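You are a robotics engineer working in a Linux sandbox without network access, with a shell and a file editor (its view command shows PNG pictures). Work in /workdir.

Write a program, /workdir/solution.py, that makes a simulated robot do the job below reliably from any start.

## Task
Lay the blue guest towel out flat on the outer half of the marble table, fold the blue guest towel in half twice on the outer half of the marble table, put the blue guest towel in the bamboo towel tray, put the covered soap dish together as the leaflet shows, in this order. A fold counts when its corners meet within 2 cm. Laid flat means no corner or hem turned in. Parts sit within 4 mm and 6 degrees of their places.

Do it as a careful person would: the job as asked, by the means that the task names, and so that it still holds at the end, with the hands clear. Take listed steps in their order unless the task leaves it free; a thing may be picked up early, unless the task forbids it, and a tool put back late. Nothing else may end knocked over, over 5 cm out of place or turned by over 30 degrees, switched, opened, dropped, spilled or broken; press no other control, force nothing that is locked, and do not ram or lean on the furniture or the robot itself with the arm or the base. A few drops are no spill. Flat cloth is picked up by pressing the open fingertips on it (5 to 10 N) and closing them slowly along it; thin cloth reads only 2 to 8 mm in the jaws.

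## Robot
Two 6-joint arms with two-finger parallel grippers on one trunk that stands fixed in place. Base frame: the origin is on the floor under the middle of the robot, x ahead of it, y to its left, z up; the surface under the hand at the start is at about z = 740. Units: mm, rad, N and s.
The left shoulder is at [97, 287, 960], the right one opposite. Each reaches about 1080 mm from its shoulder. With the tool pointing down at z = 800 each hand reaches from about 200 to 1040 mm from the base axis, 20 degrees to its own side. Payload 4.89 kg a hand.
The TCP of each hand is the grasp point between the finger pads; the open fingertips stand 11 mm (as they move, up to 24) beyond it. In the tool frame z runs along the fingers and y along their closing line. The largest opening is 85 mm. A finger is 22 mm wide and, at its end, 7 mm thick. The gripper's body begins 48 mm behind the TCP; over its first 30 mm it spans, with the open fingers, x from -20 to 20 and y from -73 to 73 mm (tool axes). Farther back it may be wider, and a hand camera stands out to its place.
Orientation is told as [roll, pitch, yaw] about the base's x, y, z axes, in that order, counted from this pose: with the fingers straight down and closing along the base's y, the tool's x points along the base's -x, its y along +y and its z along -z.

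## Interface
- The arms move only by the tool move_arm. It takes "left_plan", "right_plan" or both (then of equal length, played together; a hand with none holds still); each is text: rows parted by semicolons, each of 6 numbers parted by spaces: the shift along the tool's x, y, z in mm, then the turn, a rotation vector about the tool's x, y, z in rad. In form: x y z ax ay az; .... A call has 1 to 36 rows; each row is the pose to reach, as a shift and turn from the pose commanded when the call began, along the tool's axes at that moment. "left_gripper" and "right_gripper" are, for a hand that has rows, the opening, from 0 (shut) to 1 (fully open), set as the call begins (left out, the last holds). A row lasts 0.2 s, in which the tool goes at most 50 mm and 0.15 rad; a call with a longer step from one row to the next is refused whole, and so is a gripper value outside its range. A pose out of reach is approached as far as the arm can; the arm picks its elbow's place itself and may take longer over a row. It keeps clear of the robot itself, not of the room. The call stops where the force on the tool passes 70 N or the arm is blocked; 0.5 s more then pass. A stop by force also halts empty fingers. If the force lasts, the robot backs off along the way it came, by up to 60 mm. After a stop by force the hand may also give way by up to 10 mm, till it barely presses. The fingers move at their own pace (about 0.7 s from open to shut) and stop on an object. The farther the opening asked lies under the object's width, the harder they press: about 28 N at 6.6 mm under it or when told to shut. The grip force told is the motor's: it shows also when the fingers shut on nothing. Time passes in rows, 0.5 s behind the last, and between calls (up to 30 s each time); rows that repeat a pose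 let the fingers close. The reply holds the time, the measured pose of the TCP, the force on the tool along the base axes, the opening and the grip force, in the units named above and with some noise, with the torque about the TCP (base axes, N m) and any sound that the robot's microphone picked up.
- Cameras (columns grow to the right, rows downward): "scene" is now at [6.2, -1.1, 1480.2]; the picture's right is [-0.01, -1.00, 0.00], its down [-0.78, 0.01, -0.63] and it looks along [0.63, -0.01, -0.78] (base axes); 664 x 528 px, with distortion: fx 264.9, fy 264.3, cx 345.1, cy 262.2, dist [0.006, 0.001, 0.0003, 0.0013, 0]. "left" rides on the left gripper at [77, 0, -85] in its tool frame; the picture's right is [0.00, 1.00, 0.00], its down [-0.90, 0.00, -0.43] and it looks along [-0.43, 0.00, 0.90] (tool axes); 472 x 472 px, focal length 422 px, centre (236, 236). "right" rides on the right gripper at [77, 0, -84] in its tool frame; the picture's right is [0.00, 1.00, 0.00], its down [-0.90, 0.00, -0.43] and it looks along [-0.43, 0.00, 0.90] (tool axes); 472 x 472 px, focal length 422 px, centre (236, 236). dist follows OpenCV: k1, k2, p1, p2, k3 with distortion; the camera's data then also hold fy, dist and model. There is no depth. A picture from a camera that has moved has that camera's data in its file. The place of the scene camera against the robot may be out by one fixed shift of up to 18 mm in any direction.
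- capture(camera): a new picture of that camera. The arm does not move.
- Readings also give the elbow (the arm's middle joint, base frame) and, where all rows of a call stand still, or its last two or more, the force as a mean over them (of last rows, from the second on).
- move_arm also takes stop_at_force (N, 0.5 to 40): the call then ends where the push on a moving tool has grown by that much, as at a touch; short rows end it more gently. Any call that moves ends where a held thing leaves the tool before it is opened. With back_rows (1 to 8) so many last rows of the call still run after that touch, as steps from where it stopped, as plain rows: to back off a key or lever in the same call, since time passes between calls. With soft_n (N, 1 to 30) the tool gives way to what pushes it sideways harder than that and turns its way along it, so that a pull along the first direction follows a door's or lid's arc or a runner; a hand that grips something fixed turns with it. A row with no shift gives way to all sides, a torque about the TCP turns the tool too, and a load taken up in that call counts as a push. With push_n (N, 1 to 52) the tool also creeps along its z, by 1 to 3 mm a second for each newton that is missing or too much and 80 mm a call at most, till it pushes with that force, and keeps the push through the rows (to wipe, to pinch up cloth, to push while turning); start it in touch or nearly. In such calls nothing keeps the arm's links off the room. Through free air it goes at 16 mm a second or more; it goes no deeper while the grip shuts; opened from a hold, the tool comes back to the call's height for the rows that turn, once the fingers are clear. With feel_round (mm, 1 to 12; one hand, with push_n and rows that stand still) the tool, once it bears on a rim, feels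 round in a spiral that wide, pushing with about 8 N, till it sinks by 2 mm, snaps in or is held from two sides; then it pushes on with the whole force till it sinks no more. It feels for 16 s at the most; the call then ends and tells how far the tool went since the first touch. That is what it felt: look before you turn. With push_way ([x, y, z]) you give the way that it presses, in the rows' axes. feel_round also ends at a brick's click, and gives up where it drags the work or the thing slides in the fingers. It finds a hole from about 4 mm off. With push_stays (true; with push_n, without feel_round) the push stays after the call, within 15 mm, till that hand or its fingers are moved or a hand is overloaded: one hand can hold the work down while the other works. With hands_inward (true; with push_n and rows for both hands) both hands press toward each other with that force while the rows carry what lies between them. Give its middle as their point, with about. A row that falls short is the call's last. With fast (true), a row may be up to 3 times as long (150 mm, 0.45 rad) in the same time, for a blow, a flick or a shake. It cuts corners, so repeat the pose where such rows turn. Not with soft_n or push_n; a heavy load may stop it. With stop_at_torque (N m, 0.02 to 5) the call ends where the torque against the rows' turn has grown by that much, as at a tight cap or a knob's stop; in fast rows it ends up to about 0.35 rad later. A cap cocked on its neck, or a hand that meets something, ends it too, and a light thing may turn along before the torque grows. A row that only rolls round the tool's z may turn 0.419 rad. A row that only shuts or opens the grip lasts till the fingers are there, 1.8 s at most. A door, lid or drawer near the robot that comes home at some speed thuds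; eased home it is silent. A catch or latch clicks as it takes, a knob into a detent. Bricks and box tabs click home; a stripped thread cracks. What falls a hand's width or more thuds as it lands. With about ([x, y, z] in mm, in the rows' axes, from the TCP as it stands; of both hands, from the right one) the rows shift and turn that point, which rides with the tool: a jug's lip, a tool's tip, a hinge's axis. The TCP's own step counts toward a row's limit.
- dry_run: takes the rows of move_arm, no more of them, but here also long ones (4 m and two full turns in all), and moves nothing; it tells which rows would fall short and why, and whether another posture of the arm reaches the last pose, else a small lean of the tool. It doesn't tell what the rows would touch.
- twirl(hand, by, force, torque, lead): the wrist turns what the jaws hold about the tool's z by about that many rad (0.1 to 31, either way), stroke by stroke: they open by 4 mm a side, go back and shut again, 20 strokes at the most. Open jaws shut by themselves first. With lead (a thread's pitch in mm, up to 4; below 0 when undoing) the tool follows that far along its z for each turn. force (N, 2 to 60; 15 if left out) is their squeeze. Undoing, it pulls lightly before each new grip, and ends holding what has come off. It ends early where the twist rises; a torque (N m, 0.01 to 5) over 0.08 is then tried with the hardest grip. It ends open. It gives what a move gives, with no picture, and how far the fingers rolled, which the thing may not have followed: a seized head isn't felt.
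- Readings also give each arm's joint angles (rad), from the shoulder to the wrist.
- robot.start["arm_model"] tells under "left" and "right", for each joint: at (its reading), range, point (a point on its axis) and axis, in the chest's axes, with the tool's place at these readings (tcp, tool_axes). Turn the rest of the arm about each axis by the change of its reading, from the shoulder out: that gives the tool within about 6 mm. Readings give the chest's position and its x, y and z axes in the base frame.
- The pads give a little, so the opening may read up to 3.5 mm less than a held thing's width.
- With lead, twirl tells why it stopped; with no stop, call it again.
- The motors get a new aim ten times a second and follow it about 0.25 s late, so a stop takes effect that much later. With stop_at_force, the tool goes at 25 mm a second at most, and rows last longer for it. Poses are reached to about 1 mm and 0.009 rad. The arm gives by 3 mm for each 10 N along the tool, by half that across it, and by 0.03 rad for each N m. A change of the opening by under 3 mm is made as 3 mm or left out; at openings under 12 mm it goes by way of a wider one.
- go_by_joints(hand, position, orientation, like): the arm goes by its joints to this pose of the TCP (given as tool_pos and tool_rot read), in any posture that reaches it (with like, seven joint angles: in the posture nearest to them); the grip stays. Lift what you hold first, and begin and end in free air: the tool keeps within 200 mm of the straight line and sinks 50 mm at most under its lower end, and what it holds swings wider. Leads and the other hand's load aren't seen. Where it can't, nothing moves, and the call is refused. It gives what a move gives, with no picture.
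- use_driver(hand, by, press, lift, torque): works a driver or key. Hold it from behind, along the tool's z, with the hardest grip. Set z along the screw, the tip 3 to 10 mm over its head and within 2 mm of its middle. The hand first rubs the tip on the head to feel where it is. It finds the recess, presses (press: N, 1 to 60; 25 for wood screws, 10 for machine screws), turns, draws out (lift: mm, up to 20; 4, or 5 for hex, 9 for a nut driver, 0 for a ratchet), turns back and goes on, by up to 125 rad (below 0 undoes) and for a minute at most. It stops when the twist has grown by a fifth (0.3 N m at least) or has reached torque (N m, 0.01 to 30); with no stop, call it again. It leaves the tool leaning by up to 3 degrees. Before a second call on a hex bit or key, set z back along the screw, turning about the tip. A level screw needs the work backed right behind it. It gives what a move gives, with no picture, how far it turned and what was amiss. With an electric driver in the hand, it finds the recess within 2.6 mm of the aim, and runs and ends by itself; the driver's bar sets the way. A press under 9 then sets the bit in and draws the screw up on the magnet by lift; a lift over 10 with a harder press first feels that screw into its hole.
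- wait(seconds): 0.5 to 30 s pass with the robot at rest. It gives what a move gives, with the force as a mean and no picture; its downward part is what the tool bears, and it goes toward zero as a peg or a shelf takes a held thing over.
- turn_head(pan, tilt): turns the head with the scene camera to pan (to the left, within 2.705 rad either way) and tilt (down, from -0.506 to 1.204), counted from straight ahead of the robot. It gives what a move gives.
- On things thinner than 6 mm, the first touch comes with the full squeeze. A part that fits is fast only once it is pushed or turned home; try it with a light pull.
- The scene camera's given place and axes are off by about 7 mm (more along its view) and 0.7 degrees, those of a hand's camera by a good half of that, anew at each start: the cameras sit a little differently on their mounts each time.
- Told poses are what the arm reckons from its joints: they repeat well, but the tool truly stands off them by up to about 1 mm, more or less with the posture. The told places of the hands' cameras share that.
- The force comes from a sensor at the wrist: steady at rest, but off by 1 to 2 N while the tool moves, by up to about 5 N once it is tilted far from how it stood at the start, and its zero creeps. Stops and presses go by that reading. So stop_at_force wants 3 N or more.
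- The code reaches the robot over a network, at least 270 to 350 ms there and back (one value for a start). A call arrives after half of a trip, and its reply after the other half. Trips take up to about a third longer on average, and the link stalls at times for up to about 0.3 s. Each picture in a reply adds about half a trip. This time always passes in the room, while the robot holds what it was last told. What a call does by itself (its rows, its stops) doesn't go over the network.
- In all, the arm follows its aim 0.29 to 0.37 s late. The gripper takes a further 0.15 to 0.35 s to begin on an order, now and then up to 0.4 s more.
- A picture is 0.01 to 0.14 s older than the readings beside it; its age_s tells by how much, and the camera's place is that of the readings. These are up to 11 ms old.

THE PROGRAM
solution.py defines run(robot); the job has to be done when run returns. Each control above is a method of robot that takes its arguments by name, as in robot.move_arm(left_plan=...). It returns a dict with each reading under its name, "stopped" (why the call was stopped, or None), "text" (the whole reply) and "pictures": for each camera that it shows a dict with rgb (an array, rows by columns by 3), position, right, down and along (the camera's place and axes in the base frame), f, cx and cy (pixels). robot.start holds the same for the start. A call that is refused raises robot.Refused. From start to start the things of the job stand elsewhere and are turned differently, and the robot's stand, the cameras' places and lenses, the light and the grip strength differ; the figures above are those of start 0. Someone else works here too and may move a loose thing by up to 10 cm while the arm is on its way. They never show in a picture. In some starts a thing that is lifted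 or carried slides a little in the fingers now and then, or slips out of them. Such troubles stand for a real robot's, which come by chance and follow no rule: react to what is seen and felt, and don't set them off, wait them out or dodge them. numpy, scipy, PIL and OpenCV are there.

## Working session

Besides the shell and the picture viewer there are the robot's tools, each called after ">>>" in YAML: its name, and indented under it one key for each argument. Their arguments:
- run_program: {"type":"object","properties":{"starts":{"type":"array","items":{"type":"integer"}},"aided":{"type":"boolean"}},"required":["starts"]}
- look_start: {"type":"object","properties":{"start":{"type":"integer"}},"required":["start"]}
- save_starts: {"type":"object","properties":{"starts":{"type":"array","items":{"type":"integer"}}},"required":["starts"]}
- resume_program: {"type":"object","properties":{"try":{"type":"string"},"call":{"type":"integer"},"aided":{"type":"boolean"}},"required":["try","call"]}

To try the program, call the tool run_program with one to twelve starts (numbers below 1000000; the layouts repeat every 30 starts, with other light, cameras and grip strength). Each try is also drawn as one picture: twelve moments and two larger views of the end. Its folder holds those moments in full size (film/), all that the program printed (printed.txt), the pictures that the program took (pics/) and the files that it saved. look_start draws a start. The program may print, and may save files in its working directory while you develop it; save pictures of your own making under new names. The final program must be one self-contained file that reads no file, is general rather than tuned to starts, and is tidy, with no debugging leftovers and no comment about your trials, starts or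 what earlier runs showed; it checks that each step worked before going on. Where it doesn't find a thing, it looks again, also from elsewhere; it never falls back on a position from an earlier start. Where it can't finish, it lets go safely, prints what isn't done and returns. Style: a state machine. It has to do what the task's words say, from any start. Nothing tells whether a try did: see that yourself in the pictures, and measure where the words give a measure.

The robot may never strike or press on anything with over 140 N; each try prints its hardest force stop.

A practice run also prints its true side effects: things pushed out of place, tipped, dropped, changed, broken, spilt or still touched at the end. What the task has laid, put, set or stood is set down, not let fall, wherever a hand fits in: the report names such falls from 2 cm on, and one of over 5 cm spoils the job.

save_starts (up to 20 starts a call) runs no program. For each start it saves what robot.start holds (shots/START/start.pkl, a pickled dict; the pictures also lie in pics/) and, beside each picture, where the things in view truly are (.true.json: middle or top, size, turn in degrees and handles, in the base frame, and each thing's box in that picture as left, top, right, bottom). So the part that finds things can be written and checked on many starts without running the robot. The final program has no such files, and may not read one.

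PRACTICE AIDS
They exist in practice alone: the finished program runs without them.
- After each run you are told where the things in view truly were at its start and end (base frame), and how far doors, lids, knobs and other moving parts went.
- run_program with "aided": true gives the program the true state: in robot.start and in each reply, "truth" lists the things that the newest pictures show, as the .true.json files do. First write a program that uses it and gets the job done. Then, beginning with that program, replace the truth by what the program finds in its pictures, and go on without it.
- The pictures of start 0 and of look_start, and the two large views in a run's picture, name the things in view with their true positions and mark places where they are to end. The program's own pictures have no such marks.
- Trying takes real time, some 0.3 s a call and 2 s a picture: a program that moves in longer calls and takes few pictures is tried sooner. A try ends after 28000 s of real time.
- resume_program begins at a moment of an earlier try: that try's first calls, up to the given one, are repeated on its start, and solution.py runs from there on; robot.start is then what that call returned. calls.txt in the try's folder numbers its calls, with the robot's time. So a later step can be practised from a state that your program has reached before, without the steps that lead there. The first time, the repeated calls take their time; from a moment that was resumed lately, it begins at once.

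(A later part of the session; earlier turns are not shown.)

View /workdir/dev/a.png

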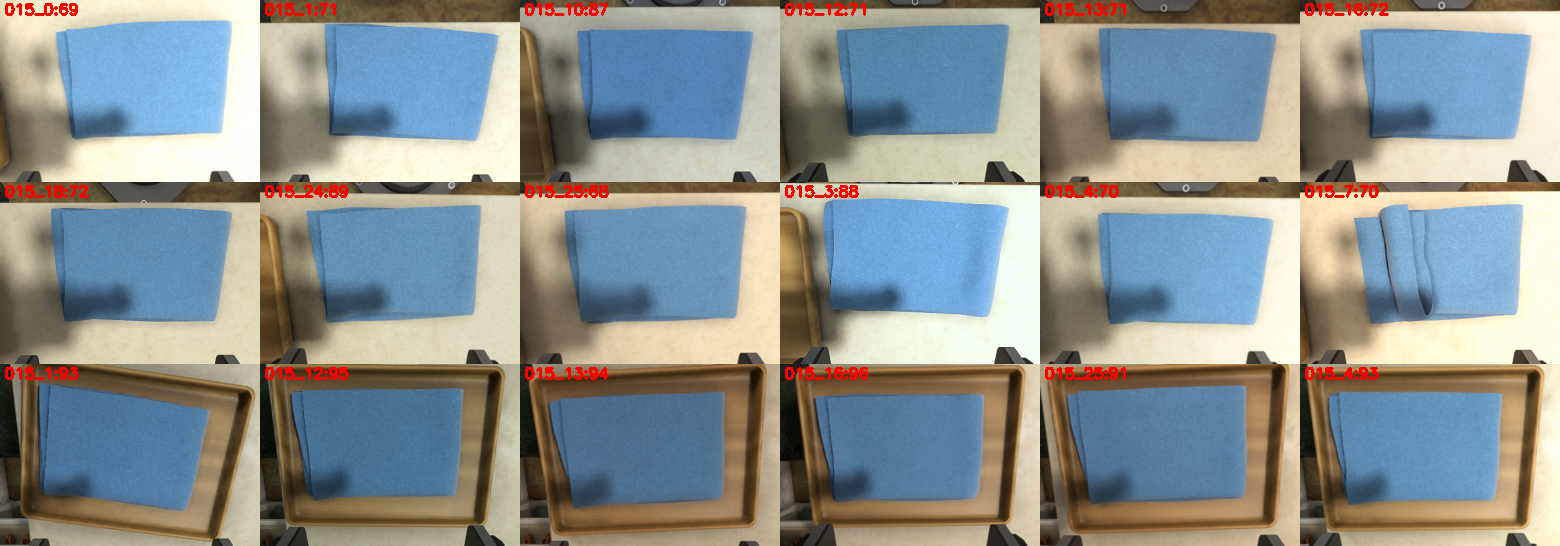

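```bash
cd /workdir && ls && wc -l src/*.py dev/*.py && cat src/a_geometry.py src/e_arms.py
```

```text
__pycache__
dev
pics
runs
shots
sim
solution.py
src
start0
   109 src/a_geometry.py
   284 src/b_pictures.py
    88 src/c_things.py
   139 src/d_towel.py
   207 src/e_arms.py
   697 src/f_job.py
    82 dev/base0.py
    78 dev/base1.py
   176 dev/base2.py
    29 dev/cam.py
    56 dev/carry.py
   158 dev/exp3.py
   187 dev/exp4.py
   236 dev/exp5.py
    62 dev/fing.py
    16 dev/fing2.py
    18 dev/fing3.py
    40 dev/fing4.py
    80 dev/hook.py
     4 dev/ids.py
    25 dev/lib.py
    37 dev/mock.py
    84 dev/mock2.py
    19 dev/mont.py
    13 dev/reg1.py
    12 dev/show.py
    10 dev/t1.py
    13 dev/t10.py
    20 dev/t2.py
    38 dev/t3.py
    17 dev/t4.py
    21 dev/t5.py
    12 dev/t6.py
    18 dev/t7.py
    15 dev/t8.py
    18 dev/t9.py
    13 dev/v1.py
    12 dev/v2.py
     9 dev/x1.py
   106 dev/x2.py
    15 dev/x3.py
    14 dev/x4.py
    12 dev/x5.py
  3299 total
"""Lay out, fold and stow the guest towel, then put the covered soap dish together.

The job runs as a state machine (class Job). Every state looks first, acts, and
leaves it to a fresh look to decide what comes next. All seeing is done with the
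two hand cameras, whose mounts are calibrated on the outline of the open fingers.
Lengths are in mm, angles in rad, forces in N, places in the base frame.
"""
from collections import namedtuple

import cv2
import numpy as np
from scipy.ndimage import map_coordinates
from scipy.spatial.transform import Rotation

HANDS = ('left', 'right')
AHEAD, LEFT, UP = np.eye(3)
TABLE_Z = 740.0

Pose = namedtuple('Pose', 'place axes')


class Trouble(Exception):
    """The job cannot be carried on."""


# ---------------------------------------------------------------- geometry

def unit(vector):
    vector = np.asarray(vector, float)
    return vector / max(np.linalg.norm(vector), 1e-9)


def distance(a, b):
    return float(np.linalg.norm(np.asarray(a) - b))


def at(point, z):
    """The point moved to the height z."""
    return np.array([point[0], point[1], z], float)


def wrap(angle, period=2 * np.pi):
    return (angle + period / 2) % period - period / 2


def turn(vector):
    return Rotation.from_rotvec(vector).as_matrix()


def turn_between(a, b):
    """Rotation vector, in the axes a, that leads from a to b."""
    return Rotation.from_matrix(a.T @ b).as_rotvec()


def heading(vector):
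    return float(np.arctan2(vector[1], vector[0]))


def tilt_of(pose):
    return float(np.arccos(np.clip(pose.axes[2, 2], -1, 1)))


def level(point, yaw=0.0):
    """Pose of a thing that stands upright."""
    return Pose(np.asarray(point, float), turn(yaw * UP))


def to_base(pose, points):
    return pose.place + np.asarray(points, float) @ pose.axes.T


def to_own(pose, points):
    return (np.asarray(points, float) - pose.place) @ pose.axes


def compose(outer, inner):
    return Pose(to_base(outer, inner.place), outer.axes @ inner.axes)


def inverse(pose):
    return Pose(-pose.place @ pose.axes, pose.axes.T)


def downward(yaw=0.0, pitch=0.0, roll=0.0):
    """Axes of a tool that points down, turned as the robot tells orientations."""
    return Rotation.from_euler('xyz', [roll, pitch, yaw]).as_matrix() @ np.diag([-1.0, 1.0, -1.0])


def fingertip(opening):
    """How far the fingertips stand beyond the TCP."""
    return float(np.interp(opening, [0, 30, 50, 60, 70, 85], [24, 23.5, 21, 19, 16, 11]))


def prism(length, width, radius, bottom, top, shift=(0, 0)):
    """Vertices of an upright prism with rounded corners."""
    angles = np.radians(np.arange(7.5, 360, 15))
    ring = np.c_[np.cos(angles), np.sin(angles)]
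    ring = np.sign(ring) * [length / 2 - radius, width / 2 - radius] + radius * ring + shift
    return np.vstack([np.c_[ring, np.full(len(ring), z)] for z in (bottom, top)])


def rounded_block(length, width, radius, bottom, top, bevel):
    """Vertices of a prism whose upper and lower edges are rounded as well."""
    layers = []
    for angle in (0, np.pi / 6, np.pi / 3, np.pi / 2):
        inset, rise = bevel * (1 - np.cos(angle)), bevel * (1 - np.sin(angle))
        layers.append(prism(length - 2 * inset, width - 2 * inset, max(radius - inset, 0.1),
                            bottom + rise, top - rise))
    return np.vstack(layers)


# ---------------------------------------------------------------- the arms

OPEN = 85.0
SIDE = {'left': 1, 'right': -1}
PAN_AXIS = {'left': np.array([60.0, 420.0, 960.0]), 'right': np.array([60.0, -420.0, 960.0])}

Leg = namedtuple('Leg', 'poses step', defaults=[45.0])


class Interrupted(Exception):
    """A motion ended before its goal."""


def shifted(pose, shift):
    return Pose(pose.place + shift, pose.axes)


def lean(axes, way, angle):
    """The tool's axes with the wrist leaned toward a level direction."""
    return turn(angle * np.cross(UP, way)) @ axes


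def stretch(hand, pose):
    """How far the arm's first wrist joint is from the shoulder at this pose."""
    wrist = to_base(pose, -242 * UP)
    forward, aside = turn(arm_bearing(hand, wrist) * UP).T[:2]
    out = wrist - 100 * unit(np.cross(pose.axes[:, 2], aside)) - PAN_AXIS[hand]
    return np.hypot(out @ forward, out[2])


def aiming(hand, own, point, axes):
    """Pose that has a point of the tool at a point of the room, leaned toward the shoulder as the reach demands."""
    for angle in np.arange(0, 1.15, 0.02):
        leaned = lean(axes, unit(at(PAN_AXIS[hand] - point, 0)), angle)
        pose = Pose(point - leaned @ own, leaned)
        if stretch(hand, pose) < 790:
            break
    return pose


def reaching(hand, tips, axes, opening=0.0):
    """Pose with the fingertips at a point."""
    return aiming(hand, fingertip(opening) * UP, tips, axes)


def viewpoint(hand, target, away, axes):
    """Pose whose camera has the target in the part of the picture that is clear of the fingers."""
    return aiming(hand, to_base(CAMERA, away * unit([0, -0.17, 1])), target, axes)


def arm_bearing(hand, place):
    """The yaw of the tool at this place when the wrist is in the middle of its range."""
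    out = at(place - PAN_AXIS[hand], 0)
    return heading(out) + SIDE[hand] * np.arcsin(134.0 / max(distance(out, 0), 134.0))


def unwound_yaw(hand, pose):
    """The tool's yaw, counted so that it changes smoothly over the wrist's range."""
    bearing = arm_bearing(hand, pose.place)
    return bearing + wrap(heading(-pose.axes[:, 0]) - bearing)


def closing_along(way, near):
    """Axes of a downward tool that closes along a level direction, with its yaw near the given one."""
    return downward(near + wrap(heading(way) - np.pi / 2 - near, np.pi))


class Arms:
    """Moves the hands by poses in the base frame and takes their cameras' pictures."""

    def __init__(self, robot):
        self.robot = robot
        self.readings = dict(robot.start)
        self.aim = {hand: self.tool(hand) for hand in HANDS}
        self.calibration = {hand: UNCALIBRATED for hand in HANDS}

    def tool(self, hand):
        roll, pitch, yaw = self.readings[hand + '_tool_rot']
        return Pose(np.array(self.readings[hand + '_tool_pos'], float), downward(yaw, pitch, roll))

    def opening(self, hand):
        return self.readings[hand + '_width']

    def fingertips(self, hand):
        return to_base(self.tool(hand), UP * fingertip(self.opening(hand)))

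    def support(self, hand):
        """The force with which the hand bears on what is under it."""
        return self.readings[hand + '_ft_force'][2]

    def look(self, hand):
        """A picture from the hand at rest. It also tells the tool's pose better than the readings do."""
        picture = self.robot.capture(camera=hand)['pictures'][hand]
        if self.opening(hand) > OPEN - 1 and self.calibration[hand].share < 0.95:
            self.calibration[hand] = max(self.calibration[hand], calibrate(picture), key=lambda found: found.share)
        view = View(picture, self.calibration[hand], self.opening(hand))
        self.aim[hand] = view.tool
        return view

    def look_from(self, poses):
        """Pictures from the given poses, with the fingers open."""
        self.move(Leg(poses), grip={hand: OPEN for hand in poses}, hold=1)
        for _ in range(2):
            if min(self.opening(hand) for hand in poses) < OPEN - 1:
                self.stay(poses, 2)
        return [self.look(hand) for hand in poses]

    def play(self, paths, grip=None, **options):
        """One call of the robot. Returns why it ended early, if it did."""
        for hand, path in paths.items():
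            aim = self.aim[hand]
            rows = [np.r_[to_own(aim, pose.place), turn_between(aim.axes, pose.axes)] for pose in path]
            options[hand + '_plan'] = '; '.join(' '.join('%.4f' % value for value in row) for row in rows)
        for hand, opening in (grip or {}).items():
            options[hand + '_gripper'] = opening / OPEN
        reply = self.robot.move_arm(**options)
        self.readings.update(reply)
        stop, pushing = reply['stopped'], 'push_n' in options
        for hand, path in paths.items():
            tool = self.tool(hand)
            if distance(tool.place, path[-1].place) > 10 or distance(turn_between(tool.axes, path[-1].axes), 0) > 0.1:
                stop = stop or (None if pushing else 'the %s hand fell short' % hand)
        for hand, path in paths.items():
            self.aim[hand] = self.tool(hand) if stop or pushing else path[-1]
        return stop

    def stay(self, hands, rows=1, opening=None, **options):
        grip = None if opening is None else {hand: opening for hand in hands}
        return self.play({hand: [self.aim[hand]] * rows for hand in hands}, grip, **options)

    def rows(self, legs):
        """The legs cut into rows short enough for the robot. The wrists turn the way round that their range allows."""
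        now = {hand: self.aim[hand] for leg in legs for hand in leg.poses}
        paths = {hand: [] for hand in now}
        for leg in legs:
            goal = {**now, **leg.poses}
            ways = {}
            for hand, start in now.items():
                spin = unwound_yaw(hand, goal[hand]) - unwound_yaw(hand, start)
                ways[hand] = (goal[hand].place - start.place, spin,
                              turn_between(turn(spin * UP) @ start.axes, goal[hand].axes))
            count = 1 + int(max(max(distance(shift, 0) / leg.step, (abs(spin) + distance(tilt, 0)) / 0.145)
                                for shift, spin, tilt in ways.values()) - 1e-3)
            for hand, (shift, spin, tilt) in ways.items():
                place, axes = now[hand]
                paths[hand] += [Pose(place + share * shift, turn(share * spin * UP) @ axes @ turn(share * tilt))
                                for share in np.arange(1, count + 1) / count]
            now = goal
        return paths

    def move(self, *legs, grip=None, hold=0):
        paths = {hand: path + path[-1:] * hold for hand, path in self.rows(legs).items()}
        for first in range(0, max(map(len, paths.values())), 36):
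            stop = self.play({hand: path[first:first + 36] for hand, path in paths.items()}, grip)
            if stop:
                raise Interrupted(stop)

    def feel(self, leg, force):
        """Move till the force grows by so much. Returns whether it did."""
        stop = self.play({hand: path[:36] for hand, path in self.rows([leg]).items()}, stop_at_force=force)
        if stop and 'force' not in stop and 'push' not in stop:
            raise Interrupted(stop)
        return bool(stop)

    def rise(self, hands, z):
        """Lift the hands that are lower than z straight up to it."""
        poses = {hand: shifted(self.aim[hand], UP * (z - self.aim[hand].place[2]))
                 for hand in hands if self.aim[hand].place[2] < z - 1}
        if poses:
            self.move(Leg(poses))

    def press(self, hands, force):
        """Let the hands sink till they bear on what is under them."""
        for _ in range(4):
            self.stay(hands, 3, push_n=force)
            if min(self.support(hand) for hand in hands) > 0.45 * force:
                break

    def pinch(self, poses, opening):
        """Press the open fingertips on cloth and shut them along it. Returns whether all hands hold some."""
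        above = {hand: shifted(pose, 60 * UP) for hand, pose in poses.items()}
        self.move(Leg(above), Leg(poses, 30), grip={hand: opening for hand in poses})
        self.press(poses, 7)
        self.stay(poses, 2, opening=0, push_n=7)
        if min(self.opening(hand) for hand in poses) > 1.2:
            return True
        self.release(poses, opening)
        return False

    def release(self, hands, opening, back=45.0, aside=0.0):
        """Open the fingers and draw them back along their length."""
        self.stay(hands, opening=opening)
        self.move(Leg({hand: shifted(self.aim[hand], aside - back * self.aim[hand].axes[:, 2]) for hand in hands}, 15))


def dragging(ends, axes, way, length, run, floor, last, step):
    """Legs that lay hanging cloth down: its hem is drawn along the floor for run, then the rest is paid out.

    ends and axes give each hand's last fingertip place and orientation, last its height over the floor.
    """
    stations = ((-run, length + 40, 45), (-run, length + 12, 30), (15 - run, length - 15, 15),
                (0.12 * length, length - 30, step), (0.44 * length, 0.68 * length, step),
                (0.72 * length, 0.33 * length, step), (length - 30, last + 16, step), (length, last, 12))
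    return [Leg({hand: reaching(hand, at(end + way * (along - length), floor + max(height, last)), axes[hand])
                 for hand, end in ends.items()}, pace) for along, height, pace in stations]
```

```bash
cd /workdir && cat src/f_job.py
```

```text
# ---------------------------------------------------------------- the job

STEPS = ('lay the towel out flat', 'fold the towel in half', 'fold the towel in half again',
         'put the towel in the tray', 'put the soap dish together')

ROOM = 570.0                # free length of table that laying the towel out takes
EDGE_MARGIN = 22.0          # between the table's front edge and the towel

Fold = namedtuple('Fold', 'length opening bite inset held slack height swing aside')
FIRST_FOLD = Fold(298.0, 44.0, 36.0, 18.0, 33.0, 3.0, 16.0, 0.0, {'left': -5.0, 'right': 10.0})
SECOND_FOLD = Fold(448.0, 60.0, 50.0, 55.0, 38.0, 0.0, 29.0, 0.4, {'left': 2.0, 'right': 2.0})
Flap = namedtuple('Flap', 'corner target outward')

OVERHANG = 30.0             # of the folded towel's corners over the table's edge, for a finger to get under them
CLAMP = dict(lean=1.15, yaw=0.35, bite=32.0, drag=0.4, lay=0.7, run=35.0)

Part = namedtuple('Part', 'name shape seat closing width depth tolerance')
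PARTS = (
    Part('drain grid', GRID, level((0, 0, 5)), 1, 56.0, 6.5, 3.2),
    Part('first soap', SOAP, level((23.5, 0, 27), np.pi / 2), 0, 46.0, 16.0, 2.0),
    Part('second soap', SOAP, level((-23.5, 0, 27), np.pi / 2), 0, 46.0, 16.0, 2.0),
    Part('cover', COVER, level((0, 0, 6)), 0, 22.0, 16.0, 3.2),
)


def grasp_on(part):
    """The tool's pose in the axes of the part that it holds."""
    axes = downward(0.0 if part.closing else np.pi / 2)
    return Pose(UP * (part.shape.size[2] - part.depth + fingertip(part.width)), axes)


def turned_for(part, pose, yaw):
    """Of the part's two equal poses, half a turn apart, the one held with the tool's yaw nearer to yaw."""
    tool = compose(pose, grasp_on(part))
    return pose if -tool.axes[:, 0] @ turn(yaw * UP)[:, 0] >= 0 else compose(pose, level(np.zeros(3), np.pi))


def misplacement(shape, pose, seat):
    """How far a part is off its seat: sideways, in height, in yaw and in tilt."""
    offset = shape.middle(pose) - shape.middle(seat)
    yaw = wrap(heading(pose.axes[:, 0]) - heading(seat.axes[:, 0]), np.pi)
    return distance(offset[:2], 0), abs(offset[2]), abs(yaw), tilt_of(pose)


def choose_corners(tips, middle, front, avoid):
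    """Two free corners on one edge of the towel, the left hand's first."""
    pairs = []
    for index, one in enumerate(tips):
        for other in tips[:index]:
            left, right = sorted((one, other), key=lambda tip: -tip.place @ (0.6, 1, 0))
            span = at(left.place - right.place, 0)
            outward = np.cross(unit(span), UP)
            aside = (left.place - middle) @ outward
            if not 170 < distance(span, 0) < TOWEL_LENGTH + 25:
                continue
            cost = sum(tip.clutter + 0.0003 * (tip.place[0] - front)
                       + 0.15 * any(distance(tip.place[:2], place[:2]) < 70 for place in avoid) for tip in (left, right))
            cost += 0.2 * (abs(aside) < 35) + 0.2 * (aside < 0 and distance(span, 0) > TOWEL_WIDTH + 25)
            pairs.append((cost, {'left': left, 'right': right}))
    return min(pairs, key=lambda pair: pair[0])[1] if pairs else None


class Job:
    """The state machine. Each state is a method that returns the next one."""

    def __init__(self, robot):
        self.arms = Arms(robot)
        self.done = 0
        self.tries = {}
        self.front = self.middle_y = self.limit = None
        self.tray = self.tray_home = self.board = self.dish = self.origin = None
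        self.view = self.cloth = self.tips = self.ends = self.places = None
        self.last_held = []
        self.loose = {}
        self.seated = 0
        self.resume = self.survey

    def run(self):
        state = self.survey
        try:
            while state:
                try:
                    state = state()
                except Interrupted as stop:
                    print('Interrupted:', stop)
                    state = self.recover
        except Trouble as trouble:
            print('Giving up:', trouble)
            self.leave()
        for step in STEPS[self.done:]:
            print('Not done:', step)

    def attempt(self, what, limit):
        self.tries[what] = self.tries.get(what, 0) + 1
        if self.tries[what] > limit:
            raise Trouble('could not ' + what)

    # ------------------------------------------------------------ finding things

    def overlook(self, places):
        """Pictures of the whole depth of the table's outer half, for each hand from above its y."""
        return self.arms.look_from({hand: Pose(np.array([self.front + 85, y, 1250]), downward())
                                    for hand, y in places.items()})

    def search(self, name, hand, y, find):
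        for shift in (0, 110, -60, 220):
            found = find(self.overlook({hand: y + SIDE[hand] * shift}))
            if found:
                return found
        raise Trouble('cannot find the ' + name)

    def search_tray(self, y):
        self.tray = self.search('tray', 'right', y, lambda views: find_tray(views, self.front))

    def survey(self):
        self.attempt('find the table and the towel', 4)
        shift = np.array([(0, 0, 0), (120, 0, 0), (-60, -150, 0), (60, 150, 0)][self.tries['find the table and the towel'] - 1])
        views = self.arms.look_from({hand: Pose(shift + (400, 120 + 210 * SIDE[hand], 1250), downward()) for hand in HANDS})
        self.front = find_front_edge(views)
        if self.front is None:
            return self.survey
        self.cloth = find_cloth(views, (self.front + 200, 120 + shift[1]), TABLE_Z + 20, (380, 900), 2.0)
        return self.find_surroundings if self.cloth else self.survey

    def find_surroundings(self):
        y = self.cloth.middle[1]
        views = self.overlook({'left': y + 320, 'right': y - 300})
        self.tray = find_tray(views[1:], self.front)
        if not self.tray:
            self.search_tray(y - 300)
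        self.tray_home = self.tray
        self.board = find_board(views[:1], self.front)
        if not self.board:
            self.board = self.search('soap board', 'left', y + 320, lambda more: find_board(more, self.front))
            views = self.overlook({'left': self.board.place[1]})
        things = [(BOARD, self.board)] + [(shape, pose) for shape in (SOAP, GRID)
                                          for pose in spot(shape, views[:1], self.front, self.board)
                                          if pose.place[0] < self.front + 380]
        self.limit = min(to_base(pose, shape.vertices)[:, 1].min() for shape, pose in things)
        self.middle_y = self.limit - 45 - TOWEL_LENGTH / 2
        return self.make_room

    # ------------------------------------------------------------ the tray

    def slide_tray(self, goal):
        """Take the tray by its right wall and slide it to the goal. Returns whether it was found to be there."""
        arms = self.arms
        wall = Pose(np.array([3 - TRAY.size[0] / 2, 0, 38]), downward(-np.pi / 2))
        arms.rise(['right'], 900)
        view, = arms.look_from({'right': viewpoint('right', self.tray.place - 40 * LEFT, 400, downward())})
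        tray, share = TRAY.fit([view], self.tray, STANDING, (10, 5, 2))
        if share < 0.55:
            self.search_tray(self.tray.place[1])
            return False
        self.tray = tray
        if distance(tray.place, goal.place) < 12:
            return True
        grasp = compose(tray, wall)
        arms.move(Leg({'right': shifted(grasp, 60 * UP)}), Leg({'right': grasp}, 25), grip={'right': 30})
        arms.stay(['right'], opening=0)
        if 3 < arms.opening('right') < 12:
            arms.move(Leg({'right': compose(goal, wall)}, 25))
            self.tray = goal
        arms.release(['right'], 30)
        return False

    def make_room(self):
        """Slide the tray aside for the time that the towel needs the table."""
        self.resume = self.make_room
        self.attempt('slide the tray aside', 5)
        excess = to_base(self.tray_home, TRAY.vertices)[:, 1].max() - (self.limit - ROOM)
        goal = shifted(self.tray_home, -max(excess, 0) * LEFT)
        return self.inspect_towel if self.slide_tray(goal) else self.make_room

    def return_tray(self):
        self.resume = self.return_tray
        self.attempt('slide the tray back', 5)
        return self.find_dish if self.slide_tray(self.tray_home) else self.return_tray

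    # ------------------------------------------------------------ laying the towel out

    def look_at_towel(self, middle):
        poses = {hand: viewpoint(hand, at(middle, TABLE_Z) + 55 * SIDE[hand] * LEFT, 540, downward(0, 0.12, -0.2 * SIDE[hand]))
                 for hand in HANDS}
        self.arms.rise(HANDS, 880)
        farther = max(HANDS, key=lambda hand: -SIDE[hand] * (self.arms.aim[hand].place[1] - middle[1]))
        if abs(self.arms.aim['left'].place[1] - self.arms.aim['right'].place[1]) < 220:
            self.arms.move(Leg({farther: poses[farther]}), grip={farther: OPEN})
        return self.arms.look_from(poses)

    def inspect_towel(self):
        self.resume, self.done = self.inspect_towel, 0
        self.attempt('lay the towel out flat', 12)
        middle = np.array([self.front + 175, self.middle_y, TABLE_Z])
        for shift in (0, 120, -240):
            views = self.look_at_towel(middle + shift * LEFT)
            self.cloth = find_cloth(views, middle, TABLE_Z + LAYER)
            if self.cloth:
                break
        else:
            raise Trouble('cannot find the towel')
        if not self.cloth.whole:
            views += self.look_at_towel(self.cloth.middle)
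            self.cloth = find_cloth(views, self.cloth.middle, TABLE_Z + LAYER)
        on_table = self.cloth.outline[:, 0].min() > self.front
        if self.cloth.lies_flat() and on_table and self.cloth.lengthwise()[1] > 0.9:
            self.done = 1
            return self.fold_lengthwise
        self.tips = choose_corners(find_tips(views[-2:], self.cloth.middle), self.cloth.middle, self.front, self.last_held)
        return self.lay_out if self.tips else self.shake_out

    def lay_out(self):
        """Take two corners, lift and stretch the edge between them, and lay the towel down with a drag."""
        arms, tips = self.arms, self.tips
        span = at(tips['left'].place - tips['right'].place, 0)
        side = np.sign(np.cross(span, tips['left'].place - self.cloth.middle)[2]) or 1.0

        def plan(long_edge):
            way, across = (-side * AHEAD, LEFT) if long_edge else (side * LEFT, AHEAD)
            return way, across, {hand: unit(-way - SIDE[hand] * across) for hand in HANDS}

        _, _, inward = plan(distance(span, 0) > TOWEL_WIDTH + 25)
        finger = {hand: -np.sign(inward[hand][1]) for hand in HANDS}

        def tool_axes(hand, toward_cloth):
            return downward(heading(finger[hand] * toward_cloth) + np.pi / 2)

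        poses = {hand: reaching(hand, at(tip.place + 16 * tip.inward, TABLE_Z + 9), tool_axes(hand, tip.inward), 52)
                 for hand, tip in tips.items()}
        views = arms.look_from({hand: shifted(pose, 140 * UP) for hand, pose in poses.items()})
        for hand, view in zip(poses, views):
            near = find_cloth([view], tips[hand].place, tips[hand].place[2], (300, 300))
            if not near or all(distance(tip.place, tips[hand].place) > 25 for tip in near.tips()):
                return self.inspect_towel
        self.last_held = [tip.place for tip in tips.values()]
        if not arms.pinch(poses, 52):
            return self.inspect_towel

        centre = np.array([self.front + 115, self.middle_y + 30, TABLE_Z + 410])

        def hanging(direction, half, axes):
            return {hand: reaching(hand, centre + SIDE[hand] * half * direction, axes[hand]) for hand in HANDS}

        def held_span():
            return distance(arms.fingertips('left'), arms.fingertips('right'))

        axes = {hand: tool_axes(hand, inward[hand]) for hand in HANDS}
        direction, half = unit(span), min(held_span() / 2, 190 if distance(span, 0) > TOWEL_WIDTH + 25 else 112)
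        arms.move(Leg({hand: shifted(arms.aim[hand], 80 * UP) for hand in HANDS}, 30), Leg(hanging(direction, half, axes), 40))
        for widest in (150, 235):
            apart = {hand: shifted(arms.aim[hand], SIDE[hand] * (widest - held_span() / 2) * direction) for hand in HANDS}
            if widest > held_span() / 2 and arms.feel(Leg(apart, 5), 3):
                break
        half = min(held_span() / 2 - 2, 205)
        way, across, inward = plan(half > 152)
        axes = {hand: tool_axes(hand, inward[hand]) for hand in HANDS}
        swing = wrap(heading(across) - heading(direction))
        legs = [Leg(hanging(turn(angle * UP) @ direction, half, axes))
                for angle in np.linspace(0, swing, 1 + int(abs(swing) // 1.2), endpoint=False)[1:]]
        if half > 152:
            end, length, run = self.front + (EDGE_MARGIN + 265 if way[0] > 0 else EDGE_MARGIN + 35), 275, 50 if way[0] > 0 else 25
            end = np.array([end, self.middle_y, 0])
        else:
            end, length, run = self.limit - (69 if way[1] > 0 else 503), 425, 60
            end = np.array([self.front + EDGE_MARGIN + TOWEL_WIDTH / 2 - 6, end, 0])
        ends = {hand: end + SIDE[hand] * half * across for hand in HANDS}
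        arms.move(*legs, *dragging(ends, axes, way, length, run, TABLE_Z, 9, 36)[half > 152:])
        self.last_held = list(ends.values())
        arms.release(HANDS, 45)
        return self.inspect_towel

    def shake_out(self):
        """Lift the towel by one point and lay it down in a line, so that other corners come to show."""
        self.resume, self.done = self.inspect_towel, 0
        self.attempt('bring out the corners of the towel', 3)
        arms = self.arms
        arms.rise(HANDS, 900)
        self.park('left')
        tip = min(self.cloth.tips(), key=lambda tip: tip.clutter, default=Tip(self.cloth.middle, LEFT, 0))
        axes = closing_along(tip.inward, 0)
        grasp = reaching('right', at(tip.place + 16 * tip.inward, TABLE_Z + 12), axes, 52)
        arms.move(Leg({'right': shifted(grasp, 140 * UP)}))
        if arms.pinch({'right': grasp}, 52):
            end = np.array([self.front + 170, self.middle_y - 200, 0])
            legs = dragging({'right': end}, {'right': downward()}, -LEFT, 420, 20, TABLE_Z, 12, 40)
            arms.move(Leg({'right': shifted(arms.aim['right'], 250 * UP)}), *legs)
            arms.release(['right'], 45)
        self.last_held = []
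        return self.inspect_towel

    # ------------------------------------------------------------ folding

    def look_at_ends(self, places, along, away, z):
        """Each hand looks closely at its end of the towel. Returns what each sees of it."""
        views = self.arms.look_from({hand: viewpoint(hand, at(places[hand], z) - 40 * SIDE[hand] * along, away,
                                                     downward(heading(-SIDE[hand] * along))) for hand in HANDS})
< truncated lines 299-394 >
...[hand] = corner
        self.done = 2
        return self.fold_across

    def fold_across(self):
        """Fold the strip's left end onto its right one."""
        way = unit(self.ends['right'] - self.ends['left'])
        flap = Flap(self.ends['left'], self.ends['right'], np.cross(way, UP))
        hand, idle = HANDS if self.ends['left'][1] + self.ends['right'][1] > 0 else HANDS[::-1]
        self.park(idle)
        if not self.fold_over(SECOND_FOLD, way, {hand: flap}, TABLE_Z + 1.5 * LAYER):
            return self.check_strip
        if hand == 'left':
            self.park(hand)
        self.look_at_stack(flap.target - 112 * way - 75 * flap.outward, TABLE_Z)
        return self.check_stack

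    def look_at_stack(self, middle, floor, pitch=0.2):
        for away in (340, 480):
            self.view, = self.arms.look_from({'right': viewpoint('right', at(middle, floor), away, downward(0, pitch))})
            self.cloth = find_cloth([self.view], middle, floor + 2 * LAYER, (500, 560), 1.0)
            if self.cloth and self.cloth.whole:
                break
            middle = self.cloth.middle if self.cloth else middle

    def stack_is_neat(self):
        return bool(self.cloth and self.cloth.whole and abs(self.cloth.length - TOWEL_LENGTH / 2) < 30
                    and abs(self.cloth.width - TOWEL_WIDTH / 2) < 30)

    def check_stack(self):
        if not self.stack_is_neat():
            return self.inspect_towel
        self.done = 3
        return self.slide_to_edge

    def open_corner(self):
        """The corner of the folded towel where its own four corners lie."""
        along = self.cloth.lengthwise()
        outward = np.cross(UP, along)
        guess = self.cloth.box.place + outward * self.cloth.width / 2 - along * self.cloth.length / 2
        corner, flaw = self.cloth.corner(outward, -along, guess)
        return corner if flaw < 30 else guess

    def slide_stack(self, pivot, goal, yaw):
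        """Press on the folded towel and slide it so that the pivot comes to the goal, turning it by yaw."""
        arms, middle = self.arms, self.cloth.middle
        start = reaching('right', at(middle + 15 * unit(at(goal - pivot, 0)), middle[2] + 14), downward(), OPEN)
        arms.move(Leg({'right': shifted(start, 50 * UP)}), Leg({'right': start}, 25), grip={'right': OPEN})
        arms.press(['right'], 5)
        end = compose(level(at(goal, 0), yaw), shifted(arms.aim['right'], -at(pivot, 0)))
        stop = arms.play(arms.rows([Leg({'right': end}, 12)]), push_n=5)
        if stop:
            raise Interrupted(stop)
        arms.rise(['right'], 840)

    def slide_to_edge(self):
        """Bring the folded towel's corners out over the table's edge, where the right hand has room."""
        self.attempt('slide the towel to the edge', 5)
        corner = self.open_corner()
        roomy = PAN_AXIS['right'][1] + 200 + np.sqrt(max(350 ** 2 - (self.front - 150) ** 2, 0))
        goal = np.array([self.front - OVERHANG, min(max(corner[1], roomy), self.limit - 255), 0])
        self.slide_stack(corner, goal, np.pi / 2 - heading(self.cloth.lengthwise()))
        self.look_at_stack(goal + (75, 80, 0), TABLE_Z, 0.3)
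        if not self.cloth:
            return self.inspect_towel
        self.front = sight_front_edge(self.view, self.front, goal[1] - 100, goal[1] - 25)
        self.note('edge', self.front, self.open_corner())
        return self.stow if abs(self.front - self.open_corner()[0] - OVERHANG) < 7 else self.slide_to_edge

    def stow(self):
        """Clamp the four corners from above and below and lay the towel into the tray with a drag."""
        self.attempt('put the towel in the tray', 4)
        arms, v = self.arms, CLAMP
        corner, upright = self.open_corner(), downward(-v['yaw'])
        inward = upright[:, 1]
        axes = lean(upright, -inward, v['lean'])
        spot = np.array([self.front - 15, corner[1] + v['bite'], TABLE_Z])

        def lower_finger_at(shift, opening):
            return Pose(spot + shift - axes @ (0, -opening / 2, fingertip(opening)), axes)

        outside = -70 * inward
        arms.move(Leg({'right': lower_finger_at(outside + 90 * UP, OPEN)}), grip={'right': OPEN})
        arms.move(Leg({'right': lower_finger_at(outside - 38 * UP, OPEN)}, 30), Leg({'right': lower_finger_at(-38 * UP, OPEN)}, 15))
        self.note('look', 'round')
        arms.move(Leg({'right': lower_finger_at(-10 * UP, 48)}, 6), grip={'right': 48}, hold=1)
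        self.note('look', 'half')
        arms.move(Leg({'right': lower_finger_at(5 * UP, 14)}, 4), grip={'right': 0}, hold=2)
        self.note('look', 'clamped')
        if arms.opening('right') < 3:
            raise Trouble('could not take the towel')
        along = self.tray.axes[:, 0] * np.sign(self.tray.axes[1, 0])
        across = np.cross(along, UP)
        way = -np.cos(v['drag']) * along - np.sin(v['drag']) * across
        end = self.tray.place - (112 - v['bite'] + 8) * along - 60 * across
        laying = downward(heading(across) - v['yaw'])
        legs = dragging({'right': end}, {'right': laying}, way, 235, v['run'], TRAY_FLOOR, 20, 20)
        legs = [Leg({'right': reaching('right', to_base(leg.poses['right'], 24 * UP), lean(laying, -laying[:, 1], v['lay'] * share))}, leg.step)
                for leg, share in zip(legs, (0, 0, 0, 0, 0.3, 0.7, 1, 1))]
        arms.move(Leg({'right': shifted(arms.aim['right'], 60 * UP + 10 * AHEAD)}, 18),
                  Leg({'right': reaching('right', spot + (80, 70, 285), laying)}, 30), legs[0], hold=3)
        self.note('look', 'hanging')
        arms.move(*legs[1:])
        self.note('look', 'laid')
        arms.release(['right'], 40)
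        self.look_at_stack(self.tray.place, TRAY_FLOOR)
        return self.check_tray

    def check_tray(self):
        if not self.stack_is_neat():
            raise Trouble('the towel came apart on its way to the tray')
        if (abs(to_own(self.tray, self.cloth.outline)[:, :2]) > TRAY.size[:2] / 2).any():
            raise Trouble('the towel hangs out of the tray')
        self.done = 4
        return self.return_tray

    # ------------------------------------------------------------ the soap dish

    def spot_parts(self, shapes, shift=0.0):
        self.arms.rise(['left'], 880)
        views = self.overlook({'left': self.board.place[1] + shift})
        for shape in shapes:
            self.loose[shape] = spot(shape, views, self.front, self.board)

    def find_dish(self):
        self.resume = self.find_dish
        self.attempt('find the soap dish', 6)
        self.park('right')
        self.spot_parts((DISH, GRID, SOAP, COVER), (0, 0, 60, -60)[self.tries['find the soap dish'] % 4 - 1])
        for guess in self.loose[DISH]:
            if all(distance(guess.place, cover.place) > 60 for cover in self.loose[COVER][:1]):
                views = [self.arms.look_from({'left': viewpoint('left', guess.place + shift, 230, downward(0, 0.15, roll))})[0]
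                         for shift, roll in ((15 * AHEAD, 0.25), (15 * AHEAD, 0))]
                dish, share = DISH.fit(views, guess, (10, 10, 1, 0.005, 0.005, 0.1))
                if share > 0.6:
                    self.dish = dish
                    return self.fetch_part
        return self.find_dish

    def seat_of(self, part):
        return compose(self.dish, part.seat)

    def examine(self, part, guess):
        """The part's pose from two close pictures, the second from straight over it; None if it is not there."""
        views, pose = [], turned_for(part, guess, 0)
        for offset in (np.array([25, 50, 95]), np.array([0, 0, 85])):
            tool = compose(level(pose.place, heading(pose.axes[:, 0])), grasp_on(part))
            views += self.arms.look_from({'left': shifted(tool, offset)})
            pose, share = part.shape.fit(views, pose, LYING, (9, 6, 4, 2, 1.5))
            if share < 0.45:
                return None
        return pose

    def fetch_part(self):
        self.resume = self.look_for_part
        arms, part = self.arms, PARTS[self.seated]
        placed = [self.seat_of(other).place for other in PARTS[:self.seated] if other.shape is part.shape]
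        guesses = [guess for guess in self.loose[part.shape] if all(distance(guess.place[:2], seat[:2]) > 22 for seat in placed)]
        pose = self.examine(part, guesses[0]) if guesses else None
        if not pose:
            return self.look_for_part
        self.attempt('seat the ' + part.name, 6)
        self.loose[part.shape] = guesses[1:]
        grasp = compose(pose, grasp_on(part))
        arms.move(Leg({'left': shifted(grasp, -35 * grasp.axes[:, 2])}, 30), grip={'left': part.width + 16})
        if arms.feel(Leg({'left': grasp}, 5), 6):
            arms.rise(['left'], grasp.place[2] + 60)
            return self.look_for_part
        arms.stay(['left'], opening=max(part.width - 10, 0))
        if abs(arms.opening('left') - part.width + 1) > 4:
            arms.release(['left'], part.width + 16)
            return self.look_for_part
        self.origin = grasp
        return self.place_part

    def look_for_part(self):
        part = PARTS[self.seated]
        what = 'find the ' + part.name
        self.attempt(what, 7)
        self.spot_parts((GRID, SOAP, COVER), (0, 0, 60, -60)[self.tries[what] % 4 - 1])
        return self.fetch_part

    def carry(self, part, goal):
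        """Bring the held part to the tool's goal, no higher than it takes to clear the other parts."""
        start = self.arms.aim['left']
        line = np.linspace(start.place, goal.place, 12)[:, :2]
        floor = self.dish.place[2] + (20, 27, 49, 49)[self.seated] + 12
        for shape, poses in self.loose.items():
            for pose in poses:
                room = np.linalg.norm(line - pose.place[:2], axis=1).min() - (part.shape.size[0] + shape.size[0]) * 0.6
                if room < 5 and shape is not DISH:
                    floor = max(floor, pose.place[2] + shape.size[2] + 14)
        z = max(floor + grasp_on(part).place[2], goal.place[2])
        self.arms.move(Leg({'left': Pose(at(start.place, z), start.axes)}, 20), Leg({'left': Pose(at(goal.place, z), goal.axes)}, 30),
                       Leg({'left': goal}, 20), hold=1)

    def set_down(self, goal):
        """Lower the held part till it bears. Returns how far above the goal the tool stopped."""
        self.arms.feel(Leg({'left': shifted(goal, -1.0 * UP)}, 2.2), 4)
        return self.arms.tool('left').place[2] - goal.place[2]

    def put_back(self, part):
        self.carry(part, shifted(self.origin, 15 * UP))
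        self.set_down(self.origin)
        self.arms.release(['left'], part.width + 16)

    def place_part(self):
        arms, part = self.arms, PARTS[self.seated]
        grasp = grasp_on(part)
        seat = turned_for(part, self.seat_of(part), heading(-arms.aim['left'].axes[:, 0]))
        self.carry(part, shifted(compose(seat, grasp), 26 * UP))
        view = arms.look('left')
        slack = (5, 0.3, 2, 0.02, 0.06, 0.01) if part.closing else (0.3, 5, 2, 0.06, 0.02, 0.05 if part.shape is COVER else 0.01)
        held, share = part.shape.fit([view], compose(view.tool, inverse(grasp)), slack)
        if share > 0.35:
            grasp = compose(inverse(held), view.tool)
        view.hide(held, part.shape.vertices * 1.03)
        self.hide_seated(view)
        dish, share = DISH.fit([view], self.dish, (1, 1, 0.1, 0.001, 0.001, 0.01), (4, 2, 1.5))
        if share < 0.15 or distance(dish.place, self.dish.place) > 3:
            self.put_back(part)
            return self.find_dish
        goal = compose(seat, grasp)
        arms.move(Leg({'left': shifted(goal, (8 if part.shape is SOAP else 19) * UP)}, 10))
        gap = self.set_down(goal)
        if gap > 5 and part.shape is not SOAP:
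            arms.stay(['left'], 2, push_n=8, feel_round=5)
            gap = arms.tool('left').place[2] - goal.place[2]
        if gap > 5:
            self.put_back(part)
            return self.find_dish
        arms.release(['left'], part.width + 10, 30)
        return self.check_part

    def hide_seated(self, view):
        for part in PARTS[:self.seated]:
            view.hide(self.seat_of(part), part.shape.vertices * 1.04)

    def check_part(self):
        arms, part = self.arms, PARTS[self.seated]
        seat, axes = self.seat_of(part), arms.aim['left'].axes
        away = 270 if part.shape is COVER else 215
        view, = arms.look_from({'left': viewpoint('left', DISH.middle(self.dish), away, downward(heading(-axes[:, 0]), 0))})
        pose, share = part.shape.fit([view], seat, (10, 10, 2, 0.05, 0.05, 0.2))
        if share < 0.45:
            return self.look_for_part
        view.hide(pose, part.shape.vertices * 1.03)
        self.hide_seated(view)
        dish, share = DISH.fit([view], self.dish, (3, 3, 0.1, 0.001, 0.001, 0.03), (4, 2, 1.5))
        if share > 0.6:
            self.dish = dish
        aside, height, yaw, tilt = misplacement(part.shape, pose, self.seat_of(part))
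        if aside > part.tolerance or height > 4 or yaw > 0.06 or tilt > 0.08:
            self.loose[part.shape].insert(0, pose)
            return self.fetch_part
        self.seated += 1
        if self.seated < len(PARTS):
            return self.fetch_part
        self.done = len(STEPS)
        return self.finish

    # ------------------------------------------------------------ ending and mishaps

    def parking(self, hand):
        return Pose(np.array([self.front + 70, self.middle_y + 480 * SIDE[hand], 1060]), downward(-0.6 * SIDE[hand]))

    def park(self, hand):
        self.arms.rise([hand], 900)
        self.arms.move(Leg({hand: self.parking(hand)}))

    def let_go(self):
        """Lower whatever the hands hold till it bears, open them and lift them clear."""
        arms = self.arms
        holding = [hand for hand in HANDS if arms.readings[hand + '_gripper_force'] > 10 and arms.opening(hand) > 1]
        if holding:
            low = {hand: shifted(arms.aim[hand], UP * min(TABLE_Z + 20 - arms.fingertips(hand)[2], 0)) for hand in holding}
            if max(arms.opening(hand) for hand in holding) < 15:
                arms.play({hand: path[:36] for hand, path in arms.rows([Leg(low, 30)]).items()})
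            else:
                arms.feel(Leg(low, 5), 4)
            arms.release(holding, min(max(arms.opening(hand) for hand in holding) + 25, OPEN))
        arms.rise(HANDS, 900)

    def recover(self):
        self.attempt('move freely', 10)
        self.let_go()
        return self.resume

    def finish(self):
        self.arms.rise(HANDS, 950)

    def leave(self):
        """Let go of everything and bring the tray back to its place."""
        try:
            self.let_go()
            if self.tray_home and distance(self.tray.place, self.tray_home.place) > 12:
                self.slide_tray(self.tray_home)
            self.finish()
        except (Interrupted, Trouble) as stop:
            print('Could not tidy up:', stop)


def run(robot):
    Job(robot).run()
```

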